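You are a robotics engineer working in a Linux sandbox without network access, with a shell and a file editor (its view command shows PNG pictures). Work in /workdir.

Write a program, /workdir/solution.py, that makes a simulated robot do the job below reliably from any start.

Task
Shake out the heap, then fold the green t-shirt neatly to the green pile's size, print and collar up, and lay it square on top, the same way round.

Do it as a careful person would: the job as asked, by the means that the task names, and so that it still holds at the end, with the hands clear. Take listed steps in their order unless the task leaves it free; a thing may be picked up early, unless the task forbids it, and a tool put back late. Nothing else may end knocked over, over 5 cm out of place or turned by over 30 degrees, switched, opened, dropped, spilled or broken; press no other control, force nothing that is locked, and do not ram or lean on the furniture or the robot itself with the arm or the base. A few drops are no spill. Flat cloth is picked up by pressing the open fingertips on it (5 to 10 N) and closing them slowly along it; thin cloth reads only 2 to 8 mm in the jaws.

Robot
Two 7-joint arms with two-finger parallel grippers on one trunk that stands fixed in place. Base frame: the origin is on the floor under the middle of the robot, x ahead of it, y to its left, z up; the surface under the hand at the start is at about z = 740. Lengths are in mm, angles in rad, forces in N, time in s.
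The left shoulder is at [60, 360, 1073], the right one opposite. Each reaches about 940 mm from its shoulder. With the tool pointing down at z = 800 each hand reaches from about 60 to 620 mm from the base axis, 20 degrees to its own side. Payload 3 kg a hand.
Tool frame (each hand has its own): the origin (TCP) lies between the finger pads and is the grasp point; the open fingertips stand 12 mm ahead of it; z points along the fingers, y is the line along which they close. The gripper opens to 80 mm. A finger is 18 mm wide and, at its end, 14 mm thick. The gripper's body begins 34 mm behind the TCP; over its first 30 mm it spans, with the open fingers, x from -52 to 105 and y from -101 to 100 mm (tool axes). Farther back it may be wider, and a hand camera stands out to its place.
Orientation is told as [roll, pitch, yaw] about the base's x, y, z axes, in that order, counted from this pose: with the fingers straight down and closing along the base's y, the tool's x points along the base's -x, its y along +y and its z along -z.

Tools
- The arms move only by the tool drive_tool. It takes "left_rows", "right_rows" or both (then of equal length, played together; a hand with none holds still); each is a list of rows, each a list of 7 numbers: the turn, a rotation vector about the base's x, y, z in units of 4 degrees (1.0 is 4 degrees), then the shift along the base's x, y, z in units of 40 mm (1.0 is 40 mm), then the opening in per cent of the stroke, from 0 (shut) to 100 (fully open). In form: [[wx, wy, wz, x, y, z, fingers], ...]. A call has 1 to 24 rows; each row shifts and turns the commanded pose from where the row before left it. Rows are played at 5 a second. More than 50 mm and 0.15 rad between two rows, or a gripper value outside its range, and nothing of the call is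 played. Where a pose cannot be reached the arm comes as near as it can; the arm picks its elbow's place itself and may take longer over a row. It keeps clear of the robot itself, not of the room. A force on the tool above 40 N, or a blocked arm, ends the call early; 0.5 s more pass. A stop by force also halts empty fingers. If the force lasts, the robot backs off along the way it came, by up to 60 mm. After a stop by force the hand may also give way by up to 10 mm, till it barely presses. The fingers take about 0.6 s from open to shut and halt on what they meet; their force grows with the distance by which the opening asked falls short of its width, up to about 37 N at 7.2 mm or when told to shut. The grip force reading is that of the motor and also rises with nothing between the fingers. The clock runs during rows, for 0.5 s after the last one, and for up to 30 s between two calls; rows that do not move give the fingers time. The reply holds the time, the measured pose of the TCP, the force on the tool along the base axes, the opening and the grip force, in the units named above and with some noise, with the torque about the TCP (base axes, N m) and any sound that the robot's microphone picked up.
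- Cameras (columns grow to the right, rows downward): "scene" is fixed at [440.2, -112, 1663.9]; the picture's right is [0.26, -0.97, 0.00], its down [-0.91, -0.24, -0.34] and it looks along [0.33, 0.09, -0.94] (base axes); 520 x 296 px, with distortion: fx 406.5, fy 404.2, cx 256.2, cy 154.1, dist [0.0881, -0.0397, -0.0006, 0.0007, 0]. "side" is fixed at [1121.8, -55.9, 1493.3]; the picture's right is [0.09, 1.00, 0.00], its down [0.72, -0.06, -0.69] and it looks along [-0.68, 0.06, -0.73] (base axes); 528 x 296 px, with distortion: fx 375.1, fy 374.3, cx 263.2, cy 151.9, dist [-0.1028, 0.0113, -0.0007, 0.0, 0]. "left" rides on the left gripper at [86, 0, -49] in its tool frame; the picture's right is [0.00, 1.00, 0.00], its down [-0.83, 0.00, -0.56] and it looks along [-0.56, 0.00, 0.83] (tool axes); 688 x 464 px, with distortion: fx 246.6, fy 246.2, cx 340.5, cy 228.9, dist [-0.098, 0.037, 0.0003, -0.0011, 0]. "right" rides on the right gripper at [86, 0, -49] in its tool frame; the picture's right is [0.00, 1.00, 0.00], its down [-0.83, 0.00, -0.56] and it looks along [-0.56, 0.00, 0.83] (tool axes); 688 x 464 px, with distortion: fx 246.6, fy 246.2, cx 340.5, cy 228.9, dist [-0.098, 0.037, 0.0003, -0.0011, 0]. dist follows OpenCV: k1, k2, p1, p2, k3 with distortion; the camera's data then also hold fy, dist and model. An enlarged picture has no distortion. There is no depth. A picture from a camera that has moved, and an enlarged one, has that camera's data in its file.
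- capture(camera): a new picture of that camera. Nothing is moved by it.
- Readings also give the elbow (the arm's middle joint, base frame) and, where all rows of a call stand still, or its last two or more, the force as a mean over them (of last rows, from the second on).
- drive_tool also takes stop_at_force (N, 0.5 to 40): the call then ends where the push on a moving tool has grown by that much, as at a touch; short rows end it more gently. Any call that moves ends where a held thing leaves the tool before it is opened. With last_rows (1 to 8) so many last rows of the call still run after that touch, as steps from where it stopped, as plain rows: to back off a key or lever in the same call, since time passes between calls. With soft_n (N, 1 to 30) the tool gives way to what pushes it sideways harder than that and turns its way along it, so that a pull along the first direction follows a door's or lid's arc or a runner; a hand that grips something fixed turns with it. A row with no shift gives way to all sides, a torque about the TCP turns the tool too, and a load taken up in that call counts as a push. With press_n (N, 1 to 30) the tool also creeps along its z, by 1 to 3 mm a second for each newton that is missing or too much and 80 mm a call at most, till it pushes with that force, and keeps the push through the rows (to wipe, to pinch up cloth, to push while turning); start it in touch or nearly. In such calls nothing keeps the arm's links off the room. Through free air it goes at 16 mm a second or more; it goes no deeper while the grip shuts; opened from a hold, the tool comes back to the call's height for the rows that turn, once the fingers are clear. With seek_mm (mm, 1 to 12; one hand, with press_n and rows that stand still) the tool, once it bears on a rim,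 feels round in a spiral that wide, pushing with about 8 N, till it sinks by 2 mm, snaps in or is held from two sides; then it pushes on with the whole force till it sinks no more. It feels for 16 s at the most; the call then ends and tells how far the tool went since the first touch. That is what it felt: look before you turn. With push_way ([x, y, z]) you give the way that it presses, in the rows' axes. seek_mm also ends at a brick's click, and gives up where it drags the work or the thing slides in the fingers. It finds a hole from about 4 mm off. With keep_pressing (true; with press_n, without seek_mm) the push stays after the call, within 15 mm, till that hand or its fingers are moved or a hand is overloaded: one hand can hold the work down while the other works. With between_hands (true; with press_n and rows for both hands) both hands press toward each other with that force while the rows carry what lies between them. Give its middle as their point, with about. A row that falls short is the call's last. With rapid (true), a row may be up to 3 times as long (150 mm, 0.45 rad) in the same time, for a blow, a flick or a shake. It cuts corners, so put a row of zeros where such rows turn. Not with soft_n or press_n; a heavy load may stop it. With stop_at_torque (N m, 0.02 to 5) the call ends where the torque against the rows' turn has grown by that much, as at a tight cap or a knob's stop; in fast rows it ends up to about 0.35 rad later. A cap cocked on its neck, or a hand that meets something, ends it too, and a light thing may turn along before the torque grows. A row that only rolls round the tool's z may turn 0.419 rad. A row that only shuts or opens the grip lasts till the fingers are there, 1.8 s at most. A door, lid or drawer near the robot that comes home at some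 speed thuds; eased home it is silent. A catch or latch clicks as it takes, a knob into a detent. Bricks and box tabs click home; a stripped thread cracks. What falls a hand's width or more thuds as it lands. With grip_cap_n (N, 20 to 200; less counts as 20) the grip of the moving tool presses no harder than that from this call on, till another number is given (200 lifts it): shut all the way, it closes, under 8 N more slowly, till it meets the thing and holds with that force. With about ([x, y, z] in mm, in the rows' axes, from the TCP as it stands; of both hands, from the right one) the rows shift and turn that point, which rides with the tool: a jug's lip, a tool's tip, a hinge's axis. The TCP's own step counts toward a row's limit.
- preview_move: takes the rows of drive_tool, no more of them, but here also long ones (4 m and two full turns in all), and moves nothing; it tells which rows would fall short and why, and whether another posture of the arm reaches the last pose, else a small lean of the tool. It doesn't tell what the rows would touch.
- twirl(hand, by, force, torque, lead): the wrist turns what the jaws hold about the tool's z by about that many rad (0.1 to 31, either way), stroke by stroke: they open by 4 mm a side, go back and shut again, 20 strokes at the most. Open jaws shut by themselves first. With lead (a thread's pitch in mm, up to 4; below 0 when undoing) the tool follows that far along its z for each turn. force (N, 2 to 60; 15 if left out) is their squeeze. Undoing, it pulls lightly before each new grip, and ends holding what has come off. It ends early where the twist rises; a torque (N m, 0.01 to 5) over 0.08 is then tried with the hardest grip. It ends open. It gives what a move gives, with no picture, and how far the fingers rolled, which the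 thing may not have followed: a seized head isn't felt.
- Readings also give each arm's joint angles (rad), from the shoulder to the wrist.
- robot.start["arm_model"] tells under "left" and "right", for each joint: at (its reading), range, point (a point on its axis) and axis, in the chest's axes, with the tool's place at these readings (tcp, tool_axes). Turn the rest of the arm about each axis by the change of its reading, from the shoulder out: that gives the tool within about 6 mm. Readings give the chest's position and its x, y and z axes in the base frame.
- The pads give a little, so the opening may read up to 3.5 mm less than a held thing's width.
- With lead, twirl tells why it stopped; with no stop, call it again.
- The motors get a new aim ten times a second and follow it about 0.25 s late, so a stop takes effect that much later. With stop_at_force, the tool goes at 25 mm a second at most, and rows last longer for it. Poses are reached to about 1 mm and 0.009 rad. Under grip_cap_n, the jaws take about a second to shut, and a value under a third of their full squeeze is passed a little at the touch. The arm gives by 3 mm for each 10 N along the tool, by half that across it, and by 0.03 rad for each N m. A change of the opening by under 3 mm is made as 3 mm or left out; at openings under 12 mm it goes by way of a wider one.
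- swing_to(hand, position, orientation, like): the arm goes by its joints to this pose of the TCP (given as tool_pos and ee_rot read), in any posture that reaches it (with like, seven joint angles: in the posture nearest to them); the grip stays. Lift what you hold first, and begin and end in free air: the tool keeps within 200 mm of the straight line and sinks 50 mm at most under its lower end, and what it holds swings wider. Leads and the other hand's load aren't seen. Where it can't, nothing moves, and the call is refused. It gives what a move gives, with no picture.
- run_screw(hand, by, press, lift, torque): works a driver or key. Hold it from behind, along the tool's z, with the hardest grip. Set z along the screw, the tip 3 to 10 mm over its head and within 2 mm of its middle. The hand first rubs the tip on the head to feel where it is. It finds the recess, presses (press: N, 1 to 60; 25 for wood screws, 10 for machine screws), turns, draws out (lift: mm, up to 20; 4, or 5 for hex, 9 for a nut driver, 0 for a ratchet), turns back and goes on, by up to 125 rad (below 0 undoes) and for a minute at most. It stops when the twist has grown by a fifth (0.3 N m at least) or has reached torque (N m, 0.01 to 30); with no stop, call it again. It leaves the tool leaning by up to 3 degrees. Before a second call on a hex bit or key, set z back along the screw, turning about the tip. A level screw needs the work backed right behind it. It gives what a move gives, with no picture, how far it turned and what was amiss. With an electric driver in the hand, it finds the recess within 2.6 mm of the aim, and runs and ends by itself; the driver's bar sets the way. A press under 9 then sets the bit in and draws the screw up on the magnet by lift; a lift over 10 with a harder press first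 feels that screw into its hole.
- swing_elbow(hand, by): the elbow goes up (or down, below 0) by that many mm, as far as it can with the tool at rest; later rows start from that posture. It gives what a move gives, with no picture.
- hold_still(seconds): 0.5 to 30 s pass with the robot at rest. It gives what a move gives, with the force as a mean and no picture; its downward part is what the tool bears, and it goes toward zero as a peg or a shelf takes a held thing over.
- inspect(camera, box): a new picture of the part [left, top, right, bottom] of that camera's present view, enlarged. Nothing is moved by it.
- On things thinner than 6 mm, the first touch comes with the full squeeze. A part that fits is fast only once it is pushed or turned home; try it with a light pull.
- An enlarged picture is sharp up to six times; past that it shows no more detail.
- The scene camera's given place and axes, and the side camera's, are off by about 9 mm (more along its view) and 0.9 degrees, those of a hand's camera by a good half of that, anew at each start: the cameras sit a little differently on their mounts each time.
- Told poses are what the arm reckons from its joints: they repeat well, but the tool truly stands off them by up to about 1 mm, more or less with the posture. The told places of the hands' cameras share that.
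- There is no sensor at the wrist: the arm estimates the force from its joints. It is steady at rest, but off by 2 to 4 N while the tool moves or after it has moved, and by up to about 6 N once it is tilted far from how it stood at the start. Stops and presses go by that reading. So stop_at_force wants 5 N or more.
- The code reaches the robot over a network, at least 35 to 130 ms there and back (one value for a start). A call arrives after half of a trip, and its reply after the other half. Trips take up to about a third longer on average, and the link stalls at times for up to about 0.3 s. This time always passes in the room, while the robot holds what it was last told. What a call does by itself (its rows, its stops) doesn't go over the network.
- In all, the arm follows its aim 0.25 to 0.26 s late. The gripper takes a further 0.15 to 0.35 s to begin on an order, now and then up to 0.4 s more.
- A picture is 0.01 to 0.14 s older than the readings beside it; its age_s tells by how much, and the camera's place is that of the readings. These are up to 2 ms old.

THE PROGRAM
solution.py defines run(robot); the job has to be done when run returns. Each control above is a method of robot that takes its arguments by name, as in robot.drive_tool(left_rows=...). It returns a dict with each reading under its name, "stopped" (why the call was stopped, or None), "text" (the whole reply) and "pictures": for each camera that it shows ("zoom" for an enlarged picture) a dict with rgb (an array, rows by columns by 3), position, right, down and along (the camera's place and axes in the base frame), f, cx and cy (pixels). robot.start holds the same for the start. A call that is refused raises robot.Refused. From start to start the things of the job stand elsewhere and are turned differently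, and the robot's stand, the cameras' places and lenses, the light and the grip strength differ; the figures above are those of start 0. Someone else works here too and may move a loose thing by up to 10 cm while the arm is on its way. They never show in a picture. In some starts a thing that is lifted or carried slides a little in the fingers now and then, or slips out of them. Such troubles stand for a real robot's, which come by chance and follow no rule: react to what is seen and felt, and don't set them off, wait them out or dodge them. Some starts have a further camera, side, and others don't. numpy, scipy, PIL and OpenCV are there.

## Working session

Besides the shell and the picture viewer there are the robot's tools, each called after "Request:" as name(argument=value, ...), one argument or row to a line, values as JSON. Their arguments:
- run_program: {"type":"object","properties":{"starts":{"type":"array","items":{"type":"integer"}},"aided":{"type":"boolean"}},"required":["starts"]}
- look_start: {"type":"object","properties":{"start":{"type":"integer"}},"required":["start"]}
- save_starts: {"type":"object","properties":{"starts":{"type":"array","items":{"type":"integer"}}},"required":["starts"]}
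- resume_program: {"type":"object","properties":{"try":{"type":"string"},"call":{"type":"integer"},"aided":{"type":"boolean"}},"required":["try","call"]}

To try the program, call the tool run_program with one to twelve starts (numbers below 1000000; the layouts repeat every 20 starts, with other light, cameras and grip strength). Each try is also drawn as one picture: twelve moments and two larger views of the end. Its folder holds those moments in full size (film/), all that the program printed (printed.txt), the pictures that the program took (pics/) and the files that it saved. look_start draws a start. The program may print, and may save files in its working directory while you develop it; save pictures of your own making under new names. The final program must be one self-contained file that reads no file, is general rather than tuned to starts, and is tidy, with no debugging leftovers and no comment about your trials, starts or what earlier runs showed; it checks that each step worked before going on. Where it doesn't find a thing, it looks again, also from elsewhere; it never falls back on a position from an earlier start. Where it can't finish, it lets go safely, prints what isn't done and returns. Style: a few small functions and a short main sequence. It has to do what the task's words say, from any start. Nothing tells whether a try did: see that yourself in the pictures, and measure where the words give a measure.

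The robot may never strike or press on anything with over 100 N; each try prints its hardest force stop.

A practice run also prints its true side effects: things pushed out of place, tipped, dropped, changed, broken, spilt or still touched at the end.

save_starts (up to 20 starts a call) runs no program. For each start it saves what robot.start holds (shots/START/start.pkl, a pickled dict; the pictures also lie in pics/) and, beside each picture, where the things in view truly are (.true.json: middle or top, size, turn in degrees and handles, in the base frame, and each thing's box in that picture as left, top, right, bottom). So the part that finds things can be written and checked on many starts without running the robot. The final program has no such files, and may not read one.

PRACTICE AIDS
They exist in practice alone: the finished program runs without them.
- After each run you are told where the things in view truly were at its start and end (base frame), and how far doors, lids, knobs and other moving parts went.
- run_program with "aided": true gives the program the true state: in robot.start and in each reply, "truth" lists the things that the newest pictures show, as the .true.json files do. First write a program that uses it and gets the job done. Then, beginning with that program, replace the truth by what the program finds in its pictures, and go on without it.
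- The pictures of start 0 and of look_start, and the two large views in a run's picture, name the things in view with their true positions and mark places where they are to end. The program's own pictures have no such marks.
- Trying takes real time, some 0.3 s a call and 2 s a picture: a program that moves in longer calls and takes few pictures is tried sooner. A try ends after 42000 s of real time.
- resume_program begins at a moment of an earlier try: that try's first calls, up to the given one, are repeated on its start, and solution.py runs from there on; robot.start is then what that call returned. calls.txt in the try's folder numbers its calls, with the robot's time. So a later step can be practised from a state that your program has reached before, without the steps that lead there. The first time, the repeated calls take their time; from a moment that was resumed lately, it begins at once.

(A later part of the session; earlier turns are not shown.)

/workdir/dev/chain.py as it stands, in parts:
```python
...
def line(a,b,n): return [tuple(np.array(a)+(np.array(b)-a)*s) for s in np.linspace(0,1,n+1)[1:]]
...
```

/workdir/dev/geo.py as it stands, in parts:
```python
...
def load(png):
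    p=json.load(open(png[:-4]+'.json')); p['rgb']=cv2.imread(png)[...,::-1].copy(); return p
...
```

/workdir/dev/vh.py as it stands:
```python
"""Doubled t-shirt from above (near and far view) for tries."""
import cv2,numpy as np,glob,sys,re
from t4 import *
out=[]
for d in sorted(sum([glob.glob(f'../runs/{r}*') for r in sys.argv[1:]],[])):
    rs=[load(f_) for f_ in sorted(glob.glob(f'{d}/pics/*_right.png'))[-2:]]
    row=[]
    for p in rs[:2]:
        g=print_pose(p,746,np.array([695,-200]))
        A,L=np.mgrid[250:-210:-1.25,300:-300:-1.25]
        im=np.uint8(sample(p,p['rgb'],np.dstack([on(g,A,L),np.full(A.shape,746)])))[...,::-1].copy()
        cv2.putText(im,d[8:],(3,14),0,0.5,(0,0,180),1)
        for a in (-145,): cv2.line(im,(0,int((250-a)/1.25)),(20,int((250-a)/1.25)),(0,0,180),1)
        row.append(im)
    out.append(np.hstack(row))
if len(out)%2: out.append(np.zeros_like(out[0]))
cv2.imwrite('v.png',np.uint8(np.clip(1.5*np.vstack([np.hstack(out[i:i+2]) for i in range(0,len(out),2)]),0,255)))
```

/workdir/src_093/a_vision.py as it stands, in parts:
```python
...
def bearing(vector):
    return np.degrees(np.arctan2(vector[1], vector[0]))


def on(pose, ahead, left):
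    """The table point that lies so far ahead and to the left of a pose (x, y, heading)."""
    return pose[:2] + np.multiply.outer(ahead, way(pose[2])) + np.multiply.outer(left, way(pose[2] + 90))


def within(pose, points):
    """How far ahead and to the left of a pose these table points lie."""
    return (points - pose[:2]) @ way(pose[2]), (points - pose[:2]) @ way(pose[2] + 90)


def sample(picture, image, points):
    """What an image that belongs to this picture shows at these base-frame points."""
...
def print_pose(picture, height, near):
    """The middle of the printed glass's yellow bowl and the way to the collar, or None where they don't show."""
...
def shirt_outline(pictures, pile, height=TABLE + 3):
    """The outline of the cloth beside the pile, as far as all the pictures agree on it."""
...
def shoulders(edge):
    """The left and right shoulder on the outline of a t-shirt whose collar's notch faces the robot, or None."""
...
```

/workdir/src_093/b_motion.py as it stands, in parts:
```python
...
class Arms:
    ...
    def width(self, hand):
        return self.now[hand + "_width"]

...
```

View /workdir/dev/v.png

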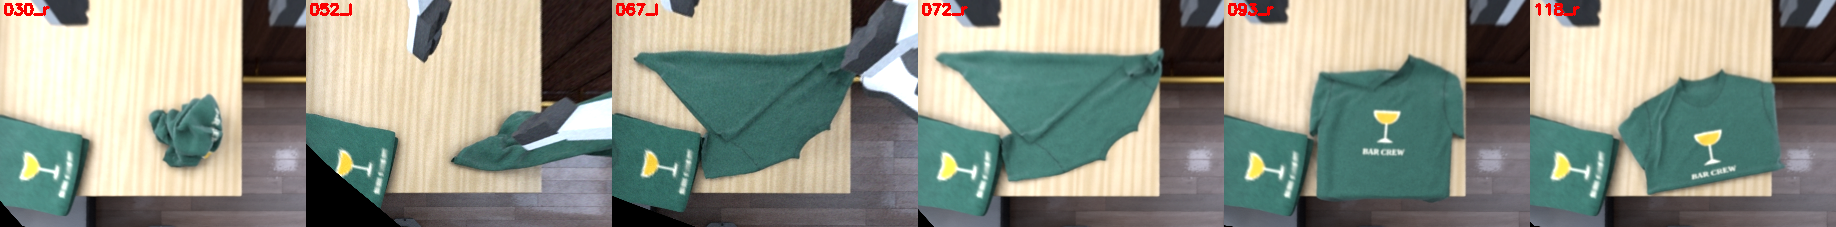

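View /workdir/runs/093_start503/film.png

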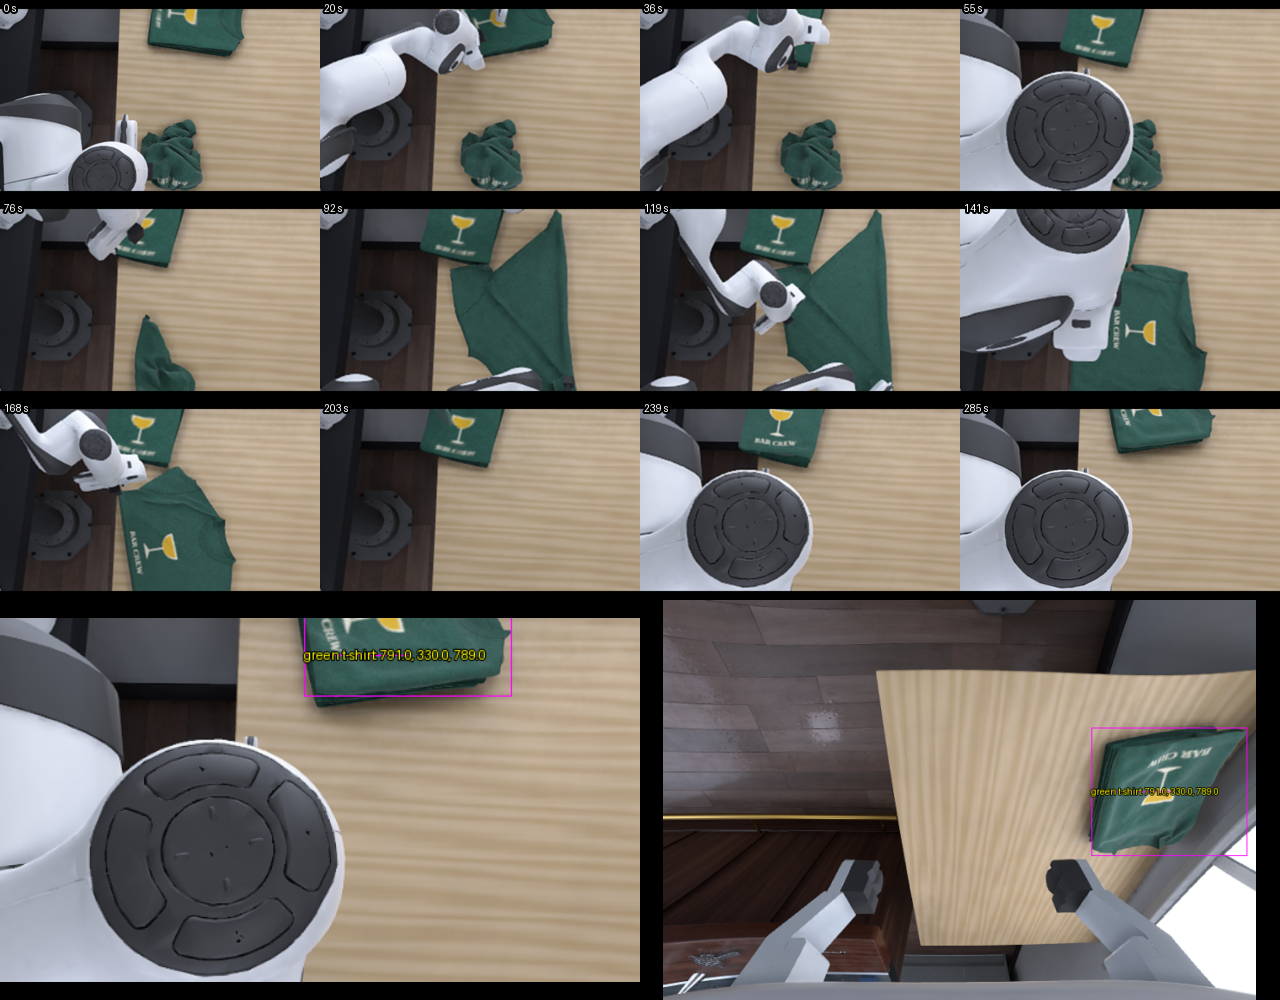

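```bash
cd /workdir/dev; cat vl.py; python vl.py 093; cp v.png v1.png; python vh.py 093_start503 093_start500 093_start516 093_start515; cp v.png v2.png
```

```text
"""Flat t-shirt from above for tries, with its width on the line of the first fold."""
import cv2,numpy as np,glob,sys,re
from t4 import *
out=[]
for d in sorted(sum([glob.glob(f'../runs/{r}*') for r in sys.argv[1:]],[])):
    rs=[load(f_) for f_ in sorted(glob.glob(f'{d}/pics/*_right.png'))[-4:-2]]
    o=[]
    for p in rs:
        g=print_pose(p,743,np.array([765,-138]))
        if g is None: continue
        a,l=within(g,shirt_outline([p],np.array([592,320,80.]),743)); line=l[abs(a+142)<20]
        o.append([*g,line.max(),line.min(),np.ptp(line),a.max()])
    if not o: continue
    print(d[8:],np.round(np.mean(o,0)))
    p=rs[0]; g=print_pose(p,743,np.array([765,-138]))
    A,L=np.mgrid[260:-320:-1.5,360:-360:-1.5]
    im=np.uint8(sample(p,p['rgb'],np.dstack([on(g,A,L),np.full(A.shape,743)])))[...,::-1].copy()
    cv2.putText(im,d[8:],(3,14),0,0.5,(0,0,180),1); out.append(im)
while len(out)%4: out.append(np.zeros_like(out[0]))
cv2.imwrite('v.png',np.uint8(np.clip(1.5*np.vstack([np.hstack(out[i:i+4]) for i in range(0,len(out),4)]),0,255)))
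093_start500 [ 767. -140.    3.  254. -230.  484.  224.]
093_start501 [ 780. -138.    1.  236. -230.  466.  189.]
093_start503 [ 758. -134.   -1.  233. -219.  451.  202.]
093_start506 [ 769. -143.    4.  249. -229.  478.  201.]
093_start507 [ 763. -143.    1.  235. -225.  460.  208.]
093_start508 [ 777. -138.    0.  244. -224.  468.  163.]
093_start510 [ 771. -141.    3.  237. -221.  458.  193.]
093_start511 [ 772. -143.    3.  253. -228.  481.  220.]
093_start512 [ 766. -134.    0.  245. -238.  483.  220.]
093_start514 [ 761. -143.    2.  255. -231.  486.  220.]
093_start515 [ 758. -143.    2.  241. -218.  459.  218.]
093_start516 [ 768. -139.   -0.  237. -226.  462.  214.]
```

View /workdir/dev/v1.png

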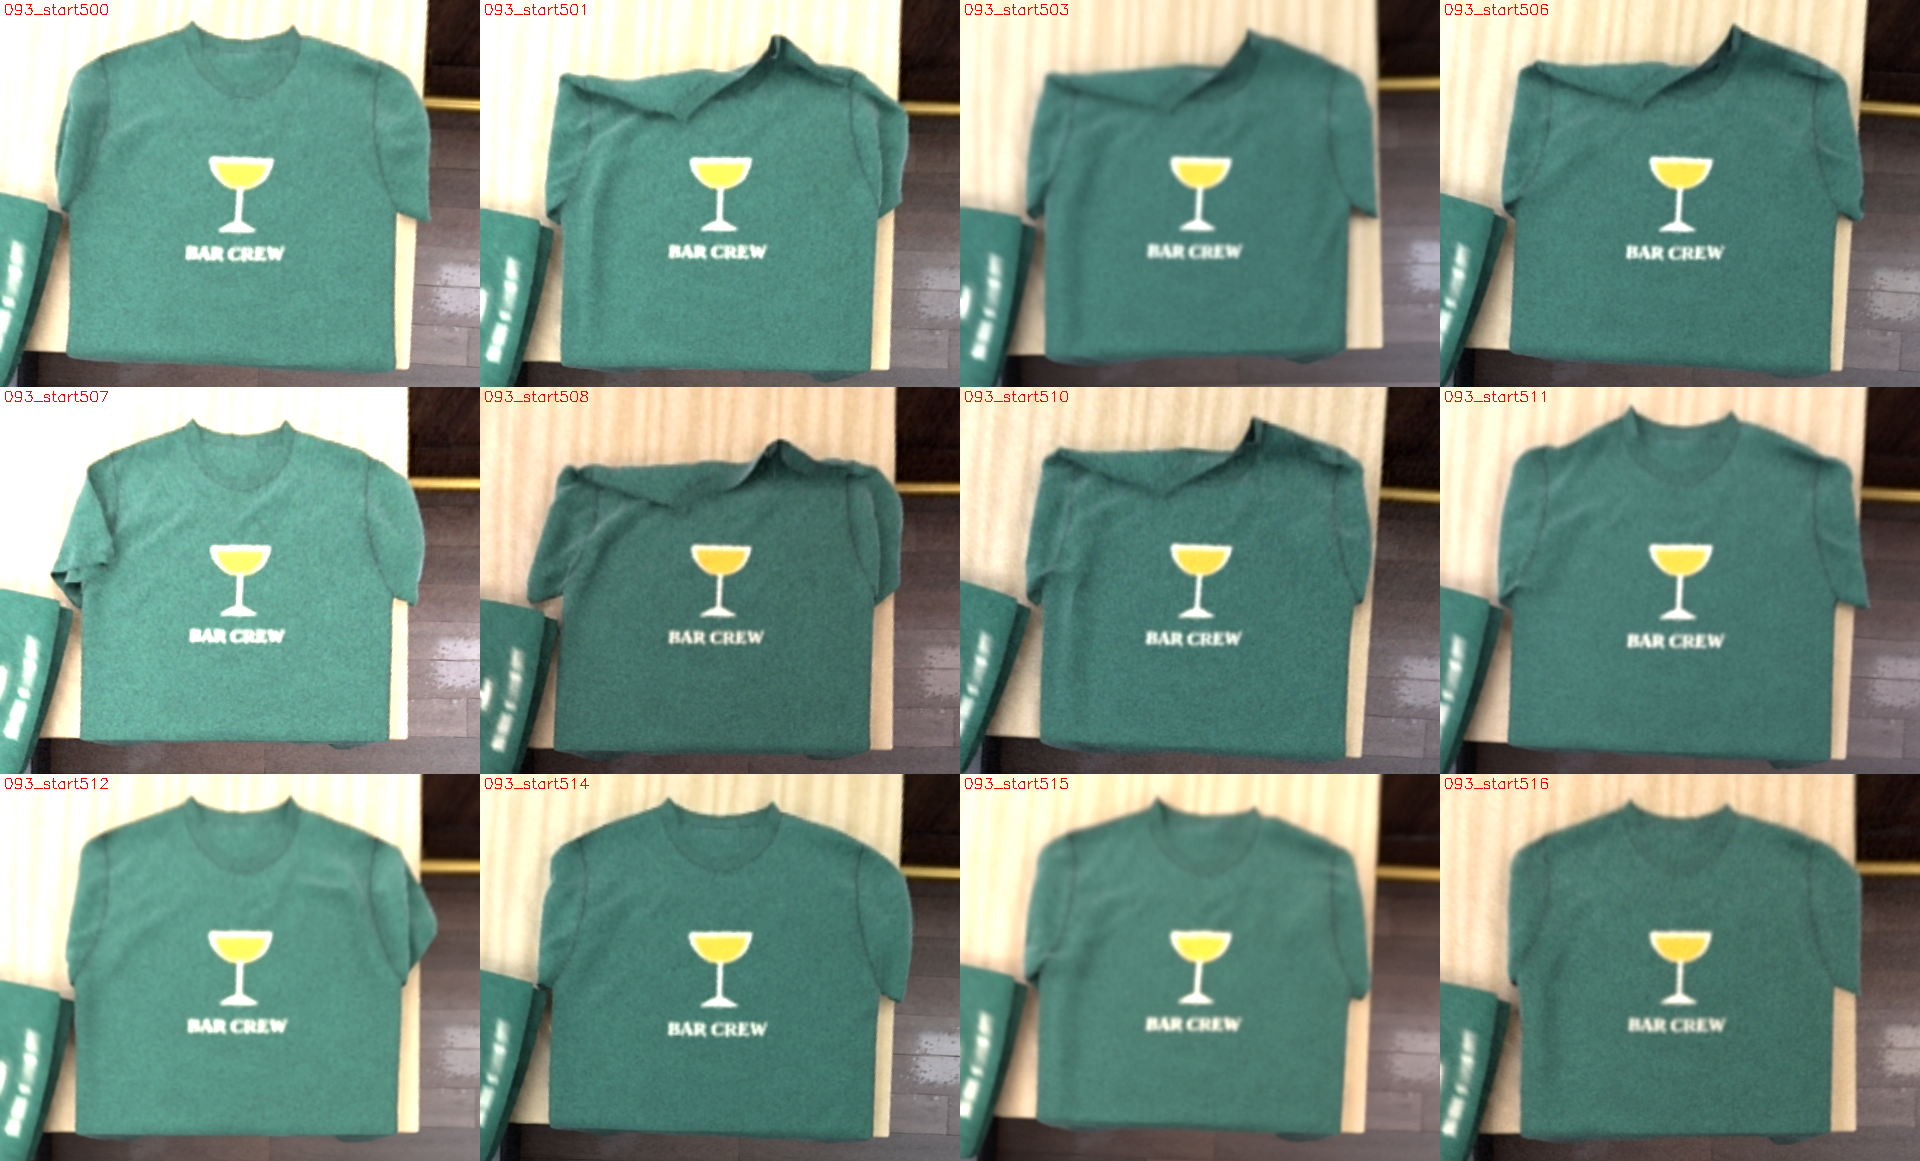

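View /workdir/dev/v2.png

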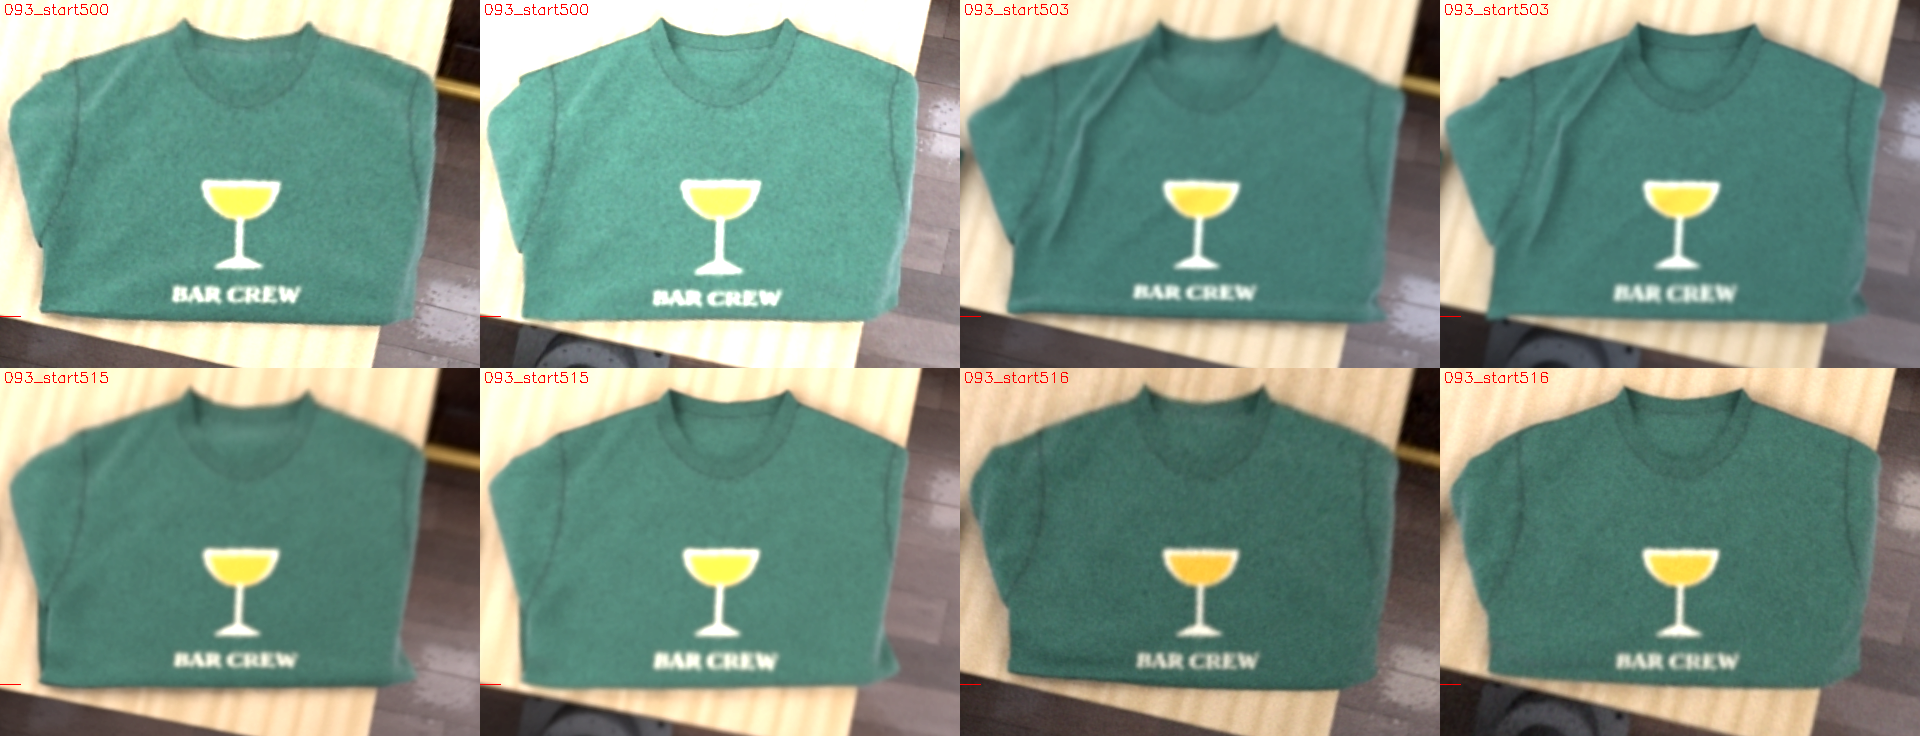

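```bash
cd /workdir; cat dev/hooks.py; grep -il "open" runs/*/printed.txt | tail -8; grep -ih "lying\|open" runs/0[0-6]*/printed.txt | cut -c1-220 | tail -30; ls shots | head -3; cat shots/0/pics/*scene*.true.json | head -60
```

```text
# ---- dev hooks
import time, os, re
T0 = time.time()
def start_no(): return int(re.search(r"start(\d+)", os.getcwd()).group(1))
_move = Arms.move
def _checked(self, routes, speed=350, rest=0, **options):
    _move(self, routes, speed, rest, **options)
    for h, r in routes.items():
        ps = [w[0] for w in r if len(w) and w[0] is not None]
        if ps and "press_n" not in options and np.linalg.norm(self.place(h) - ps[-1]) > 10:
            print("  MISS", h, np.round(self.place(h) - ps[-1]), np.round(ps[-1]))
Arms.move = _checked
def note(arms, tag, *cams):
    for c in cams:
        try: arms.now.update(arms.robot.capture(camera=c))
        except Exception as e: pass
    n = arms.now
    print(tag, "t=%.1f" % n["time"], "w", n["left_width"], n["right_width"], "el", round(n["left_elbow"][1]), flush=True)
    if cams and tag[:3] in ("han", "fol", "fla") and any(t["name"] == "green t-shirt" for t in n.get("truth", [])):
        for t in n.get("truth", []):
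            if t["name"] == "green t-shirt":
                print("   T", *[np.array(c, int) for c in t["own_corners"]], "neck", np.array(t["neck"], int), "open", t["lies_open"], "top", t["top_z"], "mid", np.array(t["centre"], int))
_run = run
def run(robot):
    _run(robot)
    print(" " * 2200)
runs/045_start28/printed.txt
runs/045_start29/printed.txt
runs/045_start30/printed.txt
runs/045_start32/printed.txt
runs/074_start102/printed.txt
runs/074_start109/printed.txt
runs/074_start115/printed.txt
runs/074_start117/printed.txt
   T [ 610  -57 1086] [ 625 -107  845] [710 -24 915] [ 629  -70 1608] neck [ 703 -101 1236] open 0.08 top 1632.0 mid [ 640  -81 1204]
   T [ 743 -116 1095] [ 558 -111  853] [633   6 906] [ 629  -71 1608] neck [ 694  -65 1238] open 0.09 top 1626.0 mid [ 636  -76 1201]
   T [ 615 -126  833] [ 732  -25 1076] [ 642  -87 1631] [ 644 -181  921] neck [ 695  -49 1255] open 0.07 top 1632.0 mid [ 632  -92 1196]
   T [594   3 823] [ 703  -36 1068] [ 644  -87 1630] [ 635 -163  916] neck [ 713  -40 1259] open 0.07 top 1631.0 mid [ 635  -75 1194]
   T [477 102 548] [ 464 -363  555] [ 810 -385  745] [783  92 741] neck [ 854 -143  785] open 0.59 top 812.0 mid [ 678 -141  728]
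   T [583 442 780] [630 437 780] [539 371 780] [629 347 798] neck [617 480 781] open 0.27 top 818.0 mid [579 303 792]
   T [576 -87 864] [ 695  -97 1081] [ 603  -75 1602] [ 687 -123  966] neck [ 582  -65 1295] open 0.07 top 1627.0 mid [ 646  -72 1224]
   T [644 -73 857] [ 713  -24 1026] [ 684 -101 1502] [ 566  -66 1061] neck [ 622 -129 1424] open 0.06 top 1634.0 mid [ 633  -68 1249]
   T [603 -45 850] [ 720  -71 1018] [ 688  -75 1500] [ 561 -108 1058] neck [ 636 -138 1425] open 0.06 top 1632.0 mid [ 627  -76 1244]
   T [610 -39 849] [ 707  -16 1020] [ 692  -72 1499] [ 560 -112 1057] neck [ 636 -139 1425] open 0.06 top 1631.0 mid [ 629  -76 1242]
   T [725 -85 850] [ 681 -178 1024] [ 674  -47 1500] [ 597 -100 1050] neck [ 618 -150 1422] open 0.07 top 1630.0 mid [ 641  -78 1240]
   T [ 643  -68 1622] [ 585  -36 1173] [ 653 -133  842] [ 646  -32 1083] neck [ 600 -179  937] open 0.07 top 1629.0 mid [ 647  -88 1177]
   T [ 638  -70 1623] [ 564 -128 1176] [ 698 -133  840] [ 610  -82 1079] neck [620 -75 925] open 0.07 top 1631.0 mid [ 645  -82 1171]
   T [588 -34 940] [635 -82 947] [ 578  -14 1312] [ 593 -105 1323] neck [ 605  -67 1606] open 0.07 top 1624.0 mid [ 627  -73 1298]
   T [ 618  -71 1610] [ 635  -33 1188] [598   9 871] [ 571  -27 1101] neck [ 683 -121  953] open 0.08 top 1636.0 mid [ 633  -75 1195]
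   T [ 617  -72 1611] [ 685  -31 1184] [696 -36 846] [ 683  -95 1087] neck [ 618 -129  941] open 0.06 top 1628.0 mid [ 648  -82 1180]
   T [ 617  -72 1611] [ 701  -54 1179] [712 -68 849] [ 664  -95 1086] neck [ 585 -154  944] open 0.07 top 1628.0 mid [ 649  -81 1179]
   T [ 565 -106  833] [ 688  -90 1069] [ 634  -82 1622] [ 681 -116  932] neck [ 600 -180 1280] open 0.07 top 1629.0 mid [ 640  -75 1204]
   T [609  11 827] [ 568  -67 1066] [ 634  -83 1623] [ 592 -115  932] neck [ 709 -118 1271] open 0.06 top 1629.0 mid [ 637  -82 1201]
   T [495  91 563] [ 463 -344  568] [ 790 -399  742] [806  69 741] neck [ 844 -139  781] open 0.58 top 807.0 mid [ 685 -135  731]
   T [602 433 781] [662 442 781] [535 370 780] [644 350 794] neck [625 487 781] open 0.28 top 815.0 mid [583 309 792]
   T [ 575 -100  866] [ 693 -100 1079] [ 611  -71 1606] [ 708 -109  963] neck [ 587  -90 1292] open 0.07 top 1629.0 mid [ 648  -70 1222]
   T [ 665 -115  943] [ 641  -96 1073] [ 595 -115 1411] [ 667  -26 1135] neck [ 683 -111 1495] open 0.07 top 1627.0 mid [ 625  -66 1305]
   T [ 621  -61 1598] [ 682  -48 1214] [595 -49 857] [ 624 -140 1136] neck [667 -24 907] open 0.08 top 1631.0 mid [ 641  -81 1169]
   T [ 623  -61 1599] [ 581  -30 1199] [526 -88 862] [ 667 -129 1067] neck [706 -44 903] open 0.08 top 1631.0 mid [ 629  -83 1165]
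   T [ 625  -63 1600] [ 724  -62 1213] [596  32 863] [ 680 -125 1066] neck [690 -64 902] open 0.07 top 1631.0 mid [ 635  -74 1165]
   T [ 719 -120  837] [ 604  -28 1064] [ 606  -79 1620] [582 -75 909] neck [ 682  -36 1251] open 0.08 top 1635.0 mid [ 628  -84 1192]
   T [ 722 -125  824] [ 708  -75 1059] [ 606  -79 1620] [615 -46 907] neck [ 598    7 1247] open 0.07 top 1635.0 mid [ 634  -69 1189]
   T [474 113 549] [ 473 -340  553] [ 768 -387  754] [793  93 741] neck [ 863 -144  798] open 0.59 top 839.0 mid [ 678 -133  728]
   T [603 422 781] [650 437 781] [537 361 780] [653 349 791] neck [620 486 781] open 0.28 top 813.0 mid [583 302 790]
0
1
10
{"time_s": 0.0, "things": [{"name": "green t-shirt", "centre": [698.0, -232.0, 784.0], "corners": [[788.0, -303.0, 743.0], [764.0, -88.0, 747.0], [590.0, -161.0, 750.0], [635.0, -308.0, 802.0]], "top_z": 884.0, "own_corners": [[792.0, -225.0, 743.0], [688.0, -251.0, 742.0], [779.0, -107.0, 752.0], [767.0, -292.0, 741.0]], "lies_open": 0.12, "neck": [589.0, -201.0, 744.0], "box": [281, 149, 386, 237]}, {"name": "folded green t-shirt", "centre": [836.0, 265.0, 769.0], "size": [286.0, 372.0, 20.0], "yaw": -83.0, "tilt": 0, "foot_top_z": [760.0, 779.0], "box": [78, 28, 216, 164]}, {"name": "folded green t-shirt", "centre": [841.0, 264.0, 749.0], "size": [286.0, 372.0, 20.0], "yaw": -86.0, "tilt": 0, "foot_top_z": [736.0, 762.0], "box": [82, 52, 221, 171]}]}
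```

```bash
cd /workdir; sed -n 68,100p runs/093_start503/calls.txt | cut -c1-200; ls runs/093_start503; cat dev/r1.py; cat dev/r2.py; cat dev/r3.py; cat dev/vr.py; cat dev/variant
```

```text
68 131.5 s drive_tool
69 132.7 s drive_tool
70 134.0 s drive_tool
71 136.3 s drive_tool
72 136.4 s capture
73 138.9 s drive_tool
74 139.0 s capture
75 141.3 s drive_tool
76 145.2 s drive_tool
77 147.8 s drive_tool
78 148.7 s drive_tool
79 149.8 s drive_tool
80 151.0 s drive_tool
81 156.6 s drive_tool
82 158.9 s drive_tool
83 161.6 s drive_tool
84 165.6 s drive_tool
85 166.7 s drive_tool
86 168.4 s drive_tool
87 170.4 s drive_tool
88 170.4 s capture
89 173.0 s drive_tool
90 173.1 s capture
91 175.4 s drive_tool
92 176.6 s drive_tool
93 176.7 s capture
94 180.0 s drive_tool
95 180.1 s capture
96 182.4 s drive_tool
97 185.8 s drive_tool
98 188.3 s drive_tool
99 189.4 s drive_tool
100 190.6 s drive_tool
calls.txt
film
film.png
pics
printed.txt
solution.py


def run(robot):
    arms, pile = Arms(robot), Pile()
    pile.pose = pile.home = ASIDE
    if robot.start["time"] < 160:
        grasp(take_seams, arms, pile)
        fold_in_half(arms)
    set_pile_aside(arms, pile)
    grasp(take_ends, arms, pile)
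    fold_onto(arms, pile)
    arms.move({"left": [(at((590, 300), 1200), tool(0, -5))]})
    note(arms, "unpatted", "side", "left")
    pat(arms, pile)
    succeeds(check_fold, arms, pile)
    pile.find(arms)
    print(" " * 2200)


def run(robot):
    arms, pile = Arms(robot), Pile()
    *pose, fold = {219: (594, 324, 76, 146), 217: (591, 319.6, 78.8, 146), 202: (595, 320, 80, 143), 204: (592, 322, 78, 162), 224: (583, 314, 82, 142)}[start_no()]
    pile.pose = pile.home = np.array(pose, float)
    fold_onto(arms, pile, (217 + fold) / 2 - 14)
    pat(arms, pile)
    succeeds(check_fold, arms, pile)
    print("POSE", *pose)
    print(" " * 2200)


def run(robot):
    arms, pile = Arms(robot), Pile()
    pile.pose = pile.home = np.array([591, 319.6, 78.8])
    print("RESULT", any(succeeds(fold, arms, pile, go) for go in range(1, GOES)))
    print("POSE", *pile.pose)
    print(" " * 2200)
"""Resumed tries: unpatted view, the two check views and the side view."""
import cv2,numpy as np,glob,sys,re
from t4 import *
rows=[]
for d in sorted(sum([glob.glob(f'../runs/{r}*') for r in sys.argv[1:]],[])):
    ps=[load(f) for f in sorted(glob.glob(f'{d}/pics/*_left.png'))]
    c=np.array(re.search(r'POSE (.*)',open(d+'/printed.txt').read()).group(1).split(),float); print(d[8:],re.search(r'top .*',open(d+'/printed.txt').read()).group(0))
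    A,L=np.mgrid[225:-225:-1.,190:-190:-1.]
    a=[]
    for k in (-2,-1):
        im=np.uint8(sample(ps[k],ps[k]['rgb'],np.dstack([on(c,A,L),np.full(A.shape,792)])))[...,::-1].copy()
        cv2.rectangle(im,(47,39),(333,411),(0,0,200),1); a.append(im)
    cv2.putText(a[0],d[8:],(3,14),0,0.5,(0,0,180),1)
    fs=sorted(glob.glob(f'{d}/pics/*_side.png'))
    if fs:
        p=load(fs[-1]); v=np.r_[c[:2],790]-p['position']; u=p['cx']+p['f']*(v@p['right'])/(v@p['along']); w=p['cy']+p['f']*(v@p['down'])/(v@p['along'])
        a.append(cv2.resize(cv2.getRectSubPix(p['rgb'][...,::-1].copy(),(200,150),(float(u),float(w))),(600,450),interpolation=cv2.INTER_CUBIC))
    else: a.append(np.zeros((450,600,3),np.uint8))
    rows.append(np.hstack(a))
cv2.imwrite('v.png',np.uint8(np.clip(1.4*np.vstack(rows),0,255)))
7
```

```bash
cd /workdir/dev; cat > w5.py <<'EOF'
"""Diagonal stage with the pinch spots against the flat width."""
import cv2,numpy as np,glob,sys,re
from t4 import *
out=[]
for d in sorted(sum([glob.glob(f'../runs/{r}*') for r in sys.argv[1:]],[])):
  try:
    fs=sorted(glob.glob(f'{d}/pics/*_right.png'))
    pile=np.array([592,320,80.])
    ds=[load(f) for f in fs[-6:-4]]
    v=[shoulders(shirt_outline([p],pile)) for p in ds]
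    left,right=np.mean([x for x in v if x],0)
    o=[]
    for p in map(load,fs[-4:-2]):
        g=print_pose(p,743,np.array([765,-138]))
        a,l=within(g,shirt_outline([p],pile,743)); line=l[abs(a+142)<20]
        o.append([*g,line.max(),line.min(),np.ptp(line),a[(l>40)&(l<110)].max()])
    o=np.round(np.mean(o,0))
    print(d[8:],np.round(left),np.round(right),'span',round(np.linalg.norm(left-right)),'turn',round(bearing(right-left)),o)
    pose=np.r_[(left+right)/2,bearing(right-left)+90]
    A,L=np.mgrid[220:-100:-1.2,380:-380:-1.2]
    im=np.uint8(sample(ds[0],ds[0]['rgb'],np.dstack([on(pose,A,L),np.full(A.shape,743)])))[...,::-1].copy()
    for q in (v[0] or ()):
        a,l=within(pose,q); cv2.circle(im,(int((380-l)/1.2),int((220-a-13)/1.2)),4,(0,0,255),1)
    cv2.putText(im,f'{d[8:]} {o[3:]}',(3,14),0,0.5,(0,0,180),1); out.append(im)
  except Exception as e: print(d,e)
while len(out)%3: out.append(np.zeros_like(out[0]))
cv2.imwrite('v.png',np.uint8(np.clip(1.5*np.vstack([np.hstack(out[i:i+3]) for i in range(0,len(out),3)]),0,255)))
EOF
python w5.py 081 082 091 092 >/tmp/o.txt; cat /tmp/o.txt; python w5.py 093
```

```text
081_start212 [ 545. -114.] [ 838. -387.] span 401 turn -43 [ 771. -139.    2.  241. -225.  466.  214.]
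081_start213 [558. -99.] [ 840. -384.] span 401 turn -45 [ 764. -151.    4.  249. -215.  464.  168.]
081_start214 [573. -70.] [ 850. -352.] span 396 turn -46 [ 770. -146.    5.  244. -212.  457.  153.]
081_start215 [550. -99.] [ 835. -385.] span 404 turn -45 [ 768. -145.    1.  250. -226.  475.  217.]
081_start216 [560. -84.] [ 838. -372.] span 399 turn -46 [ 768. -149.    2.  238. -216.  453.  214.]
../runs/082_start217 cannot unpack non-iterable numpy.float64 object
082_start218 [ 543. -124.] [ 837. -399.] span 402 turn -43 [ 761. -139.    1.  241. -231.  472.  215.]
082_start219 [ 555. -107.] [ 839. -389.] span 401 turn -45 [ 764. -143.    1.  245. -227.  472.  215.]
082_start222 [564. -88.] [ 842. -377.] span 401 turn -46 [ 763. -140.    2.  250. -228.  478.  218.]
082_start224 [ 548. -112.] [ 833. -395.] span 402 turn -45 [ 765. -145.   -0.  243. -227.  470.  215.]
091_start300 [576. -60.] [ 843. -361.] span 403 turn -48 [ 755. -127.    0.  243. -231.  474.  223.]
091_start301 [ 552. -105.] [ 837. -392.] span 404 turn -45 [ 767. -138.    3.  248. -225.  473.  216.]
../runs/091_start303 cannot unpack non-iterable numpy.float64 object
091_start305 [570. -64.] [ 839. -362.] span 401 turn -48 [ 762. -142.    1.  242. -225.  467.  215.]
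091_start317 [ 554. -104.] [ 838. -389.] span 403 turn -45 [ 781. -135.    2.  237. -230.  467.  215.]
091_start319 [566. -63.] [ 837. -360.] span 402 turn -48 [ 751. -134.   -0.  246. -228.  474.  165.]
092_start402 [ 552. -114.] [ 841. -388.] span 399 turn -43 [ 767. -143.    1.  244. -223.  467.  212.]
092_start404 [553. -98.] [ 834. -384.] span 401 turn -46 [ 769. -149.    0.  250. -222.  472.  217.]
../runs/092_start407 the t-shirt is not in sight
092_start409 [ 544. -100.] [ 817. -397.] span 403 turn -47 [ 767. -142.    1.  238. -230.  468.  219.]
092_start413 [ 551. -108.] [ 835. -398.] span 406 turn -46 [ 772. -143.    1.  250. -225.  475.  221.]
092_start418 [ 551. -114.] [ 841. -393.] span 402 turn -44 [ 771. -139.    2.  243. -225.  468.  215.]
093_start500 [ 541. -115.] [ 835. -395.] span 406 turn -44 [ 767. -140.    3.  254. -230.  484.  224.]
093_start501 [ 551. -107.] [ 838. -386.] span 400 turn -44 [ 780. -138.    1.  236. -230.  466.  149.]
093_start503 [575. -81.] [ 844. -381.] span 403 turn -48 [ 758. -134.   -1.  233. -219.  451.  158.]
093_start506 [560. -91.] [ 846. -370.] span 399 turn -44 [ 769. -143.    4.  249. -229.  478.  162.]
093_start507 [ 535. -120.] [ 826. -393.] span 399 turn -43 [ 763. -143.    1.  235. -225.  460.  208.]
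093_start508 [551. -92.] [ 840. -369.] span 400 turn -44 [ 777. -138.    0.  244. -224.  468.  140.]
093_start510 [577. -60.] [ 847. -355.] span 399 turn -47 [ 771. -141.    3.  237. -221.  458.  160.]
093_start511 [ 551. -101.] [ 839. -385.] span 405 turn -45 [ 772. -143.    3.  253. -228.  481.  220.]
093_start512 [549. -85.] [ 832. -374.] span 404 turn -46 [ 766. -134.    0.  245. -238.  483.  220.]
../runs/093_start514 cannot unpack non-iterable numpy.float64 object
093_start515 [569. -78.] [ 839. -375.] span 402 turn -48 [ 758. -143.    2.  241. -218.  459.  218.]
093_start516 [550. -92.] [ 831. -379.] span 401 turn -46 [ 768. -139.   -0.  237. -226.  462.  214.]
numpy/_core/fromnumeric.py:3860: RuntimeWarning: Mean of empty slice.
  return _methods._mean(a, axis=axis, dtype=dtype,
numpy/_core/_methods.py:144: RuntimeWarning: invalid value encountered in scalar divide
  ret = ret.dtype.type(ret / rcount)
numpy/_core/fromnumeric.py:3860: RuntimeWarning: Mean of empty slice.
  return _methods._mean(a, axis=axis, dtype=dtype,
numpy/_core/_methods.py:144: RuntimeWarning: invalid value encountered in scalar divide
  ret = ret.dtype.type(ret / rcount)
```

View /workdir/dev/v.png

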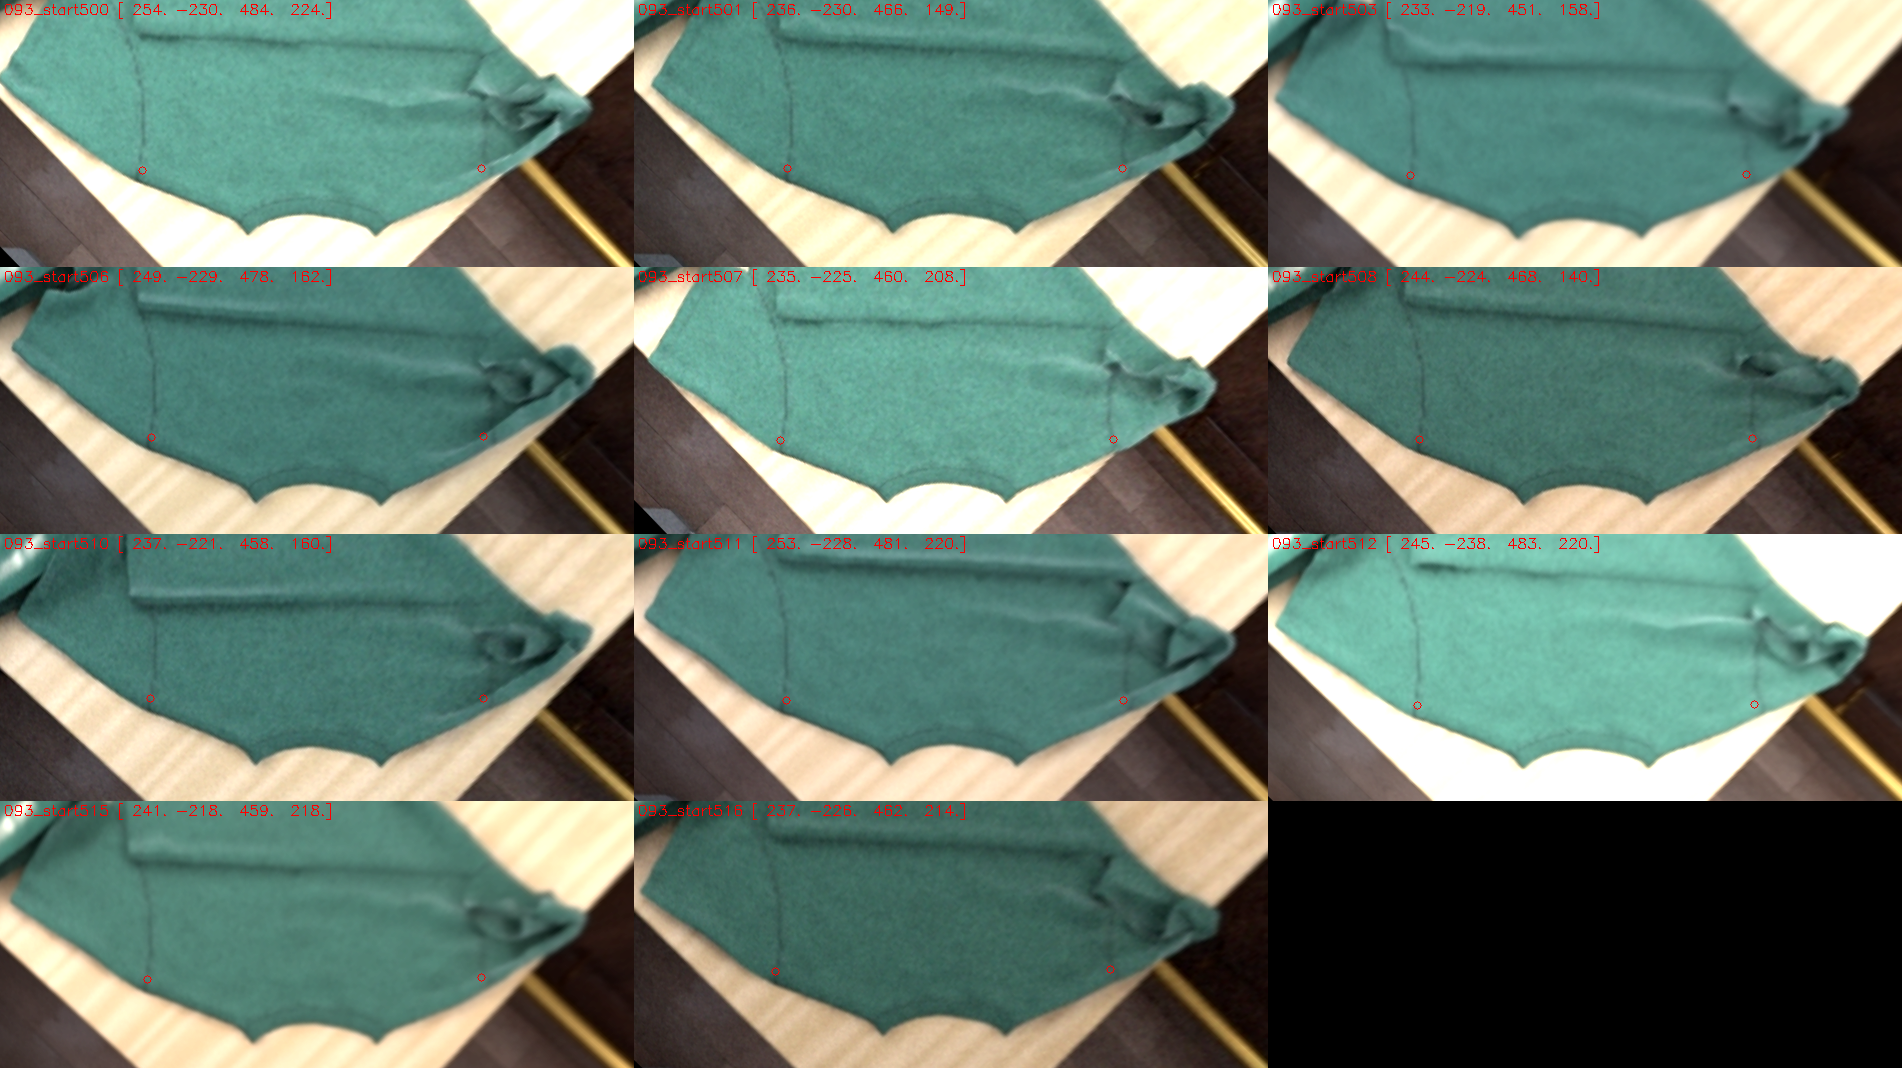

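```bash
cd /workdir/dev; python vt.py 093_start514 1 999; cp v.png v1.png; python vt.py 092_start407 125 999; cat vt.py
```

```text
045_l hang 780.0; 047_l hang 770.0; 139_l hang 602.0; 141_l hang 602.0; 167_l hang 790.0; 169_l hang 754.0; 192_l hang 794.0; 194_l hang 796.0; 218_l hang 816.0; 220_l hang 814.0; 245_l hang 784.0; 247_l hang 772.0; 269_l hang 772.0; 271_l hang 790.0; 328_l hang 586.0; 330_l hang 590.0; 354_l hang 788.0; 356_l hang 778.0; 379_l hang 796.0; 381_l hang 804.0; 404_l hang 804.0; 406_l hang 800.0; 430_l hang 796.0; 432_l hang 782.0; 454_l hang 800.0; 456_l hang 800.0; 478_l hang 786.0; 481_l hang 798.0; 507_l hang 746.0; 509_l hang 746.0; 531_l hang 746.0; 533_l hang 748.0; 553_l hang 746.0; 555_l hang 744.0; """All hand-camera pictures of a try as small top-down views."""
import cv2,numpy as np,glob,sys,re
from t4 import *
r,a,b=sys.argv[1],int(sys.argv[2]),int(sys.argv[3])
ims=[]
X,Y=np.mgrid[1150:380:-3.4,420:-620:-3.4]
for f in sorted(glob.glob(f'../runs/{r}/pics/*_[lr]*.png')):
    n=int(f.split('/')[-1][:3])
    if not a<=n<=b: continue
    p=load(f); tag=f.split('/')[-1][:5]
    if p['along'][2]>-0.5:
        print(tag,'hang',1620-lowest_hanging(p,np.array([620,-80,1620.])),end='; '); continue
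    if p['position'][0]>700 and abs(p['along'][0]+.3)<.1 or abs(p['position'][1]-300)<3 or abs(p['position'][1]-220)<3: continue
    im=np.uint8(sample(p,p['rgb'],np.dstack([X,Y,np.full(X.shape,743)])))[...,::-1].copy()
    cv2.putText(im,tag,(3,14),0,0.5,(0,0,180),2); ims.append(im)
while len(ims)%6: ims.append(ims[0]*0)
cv2.imwrite('v.png',np.uint8(np.clip(1.4*np.vstack([np.hstack(ims[i:i+6]) for i in range(0,len(ims),6)]),0,255)))
```

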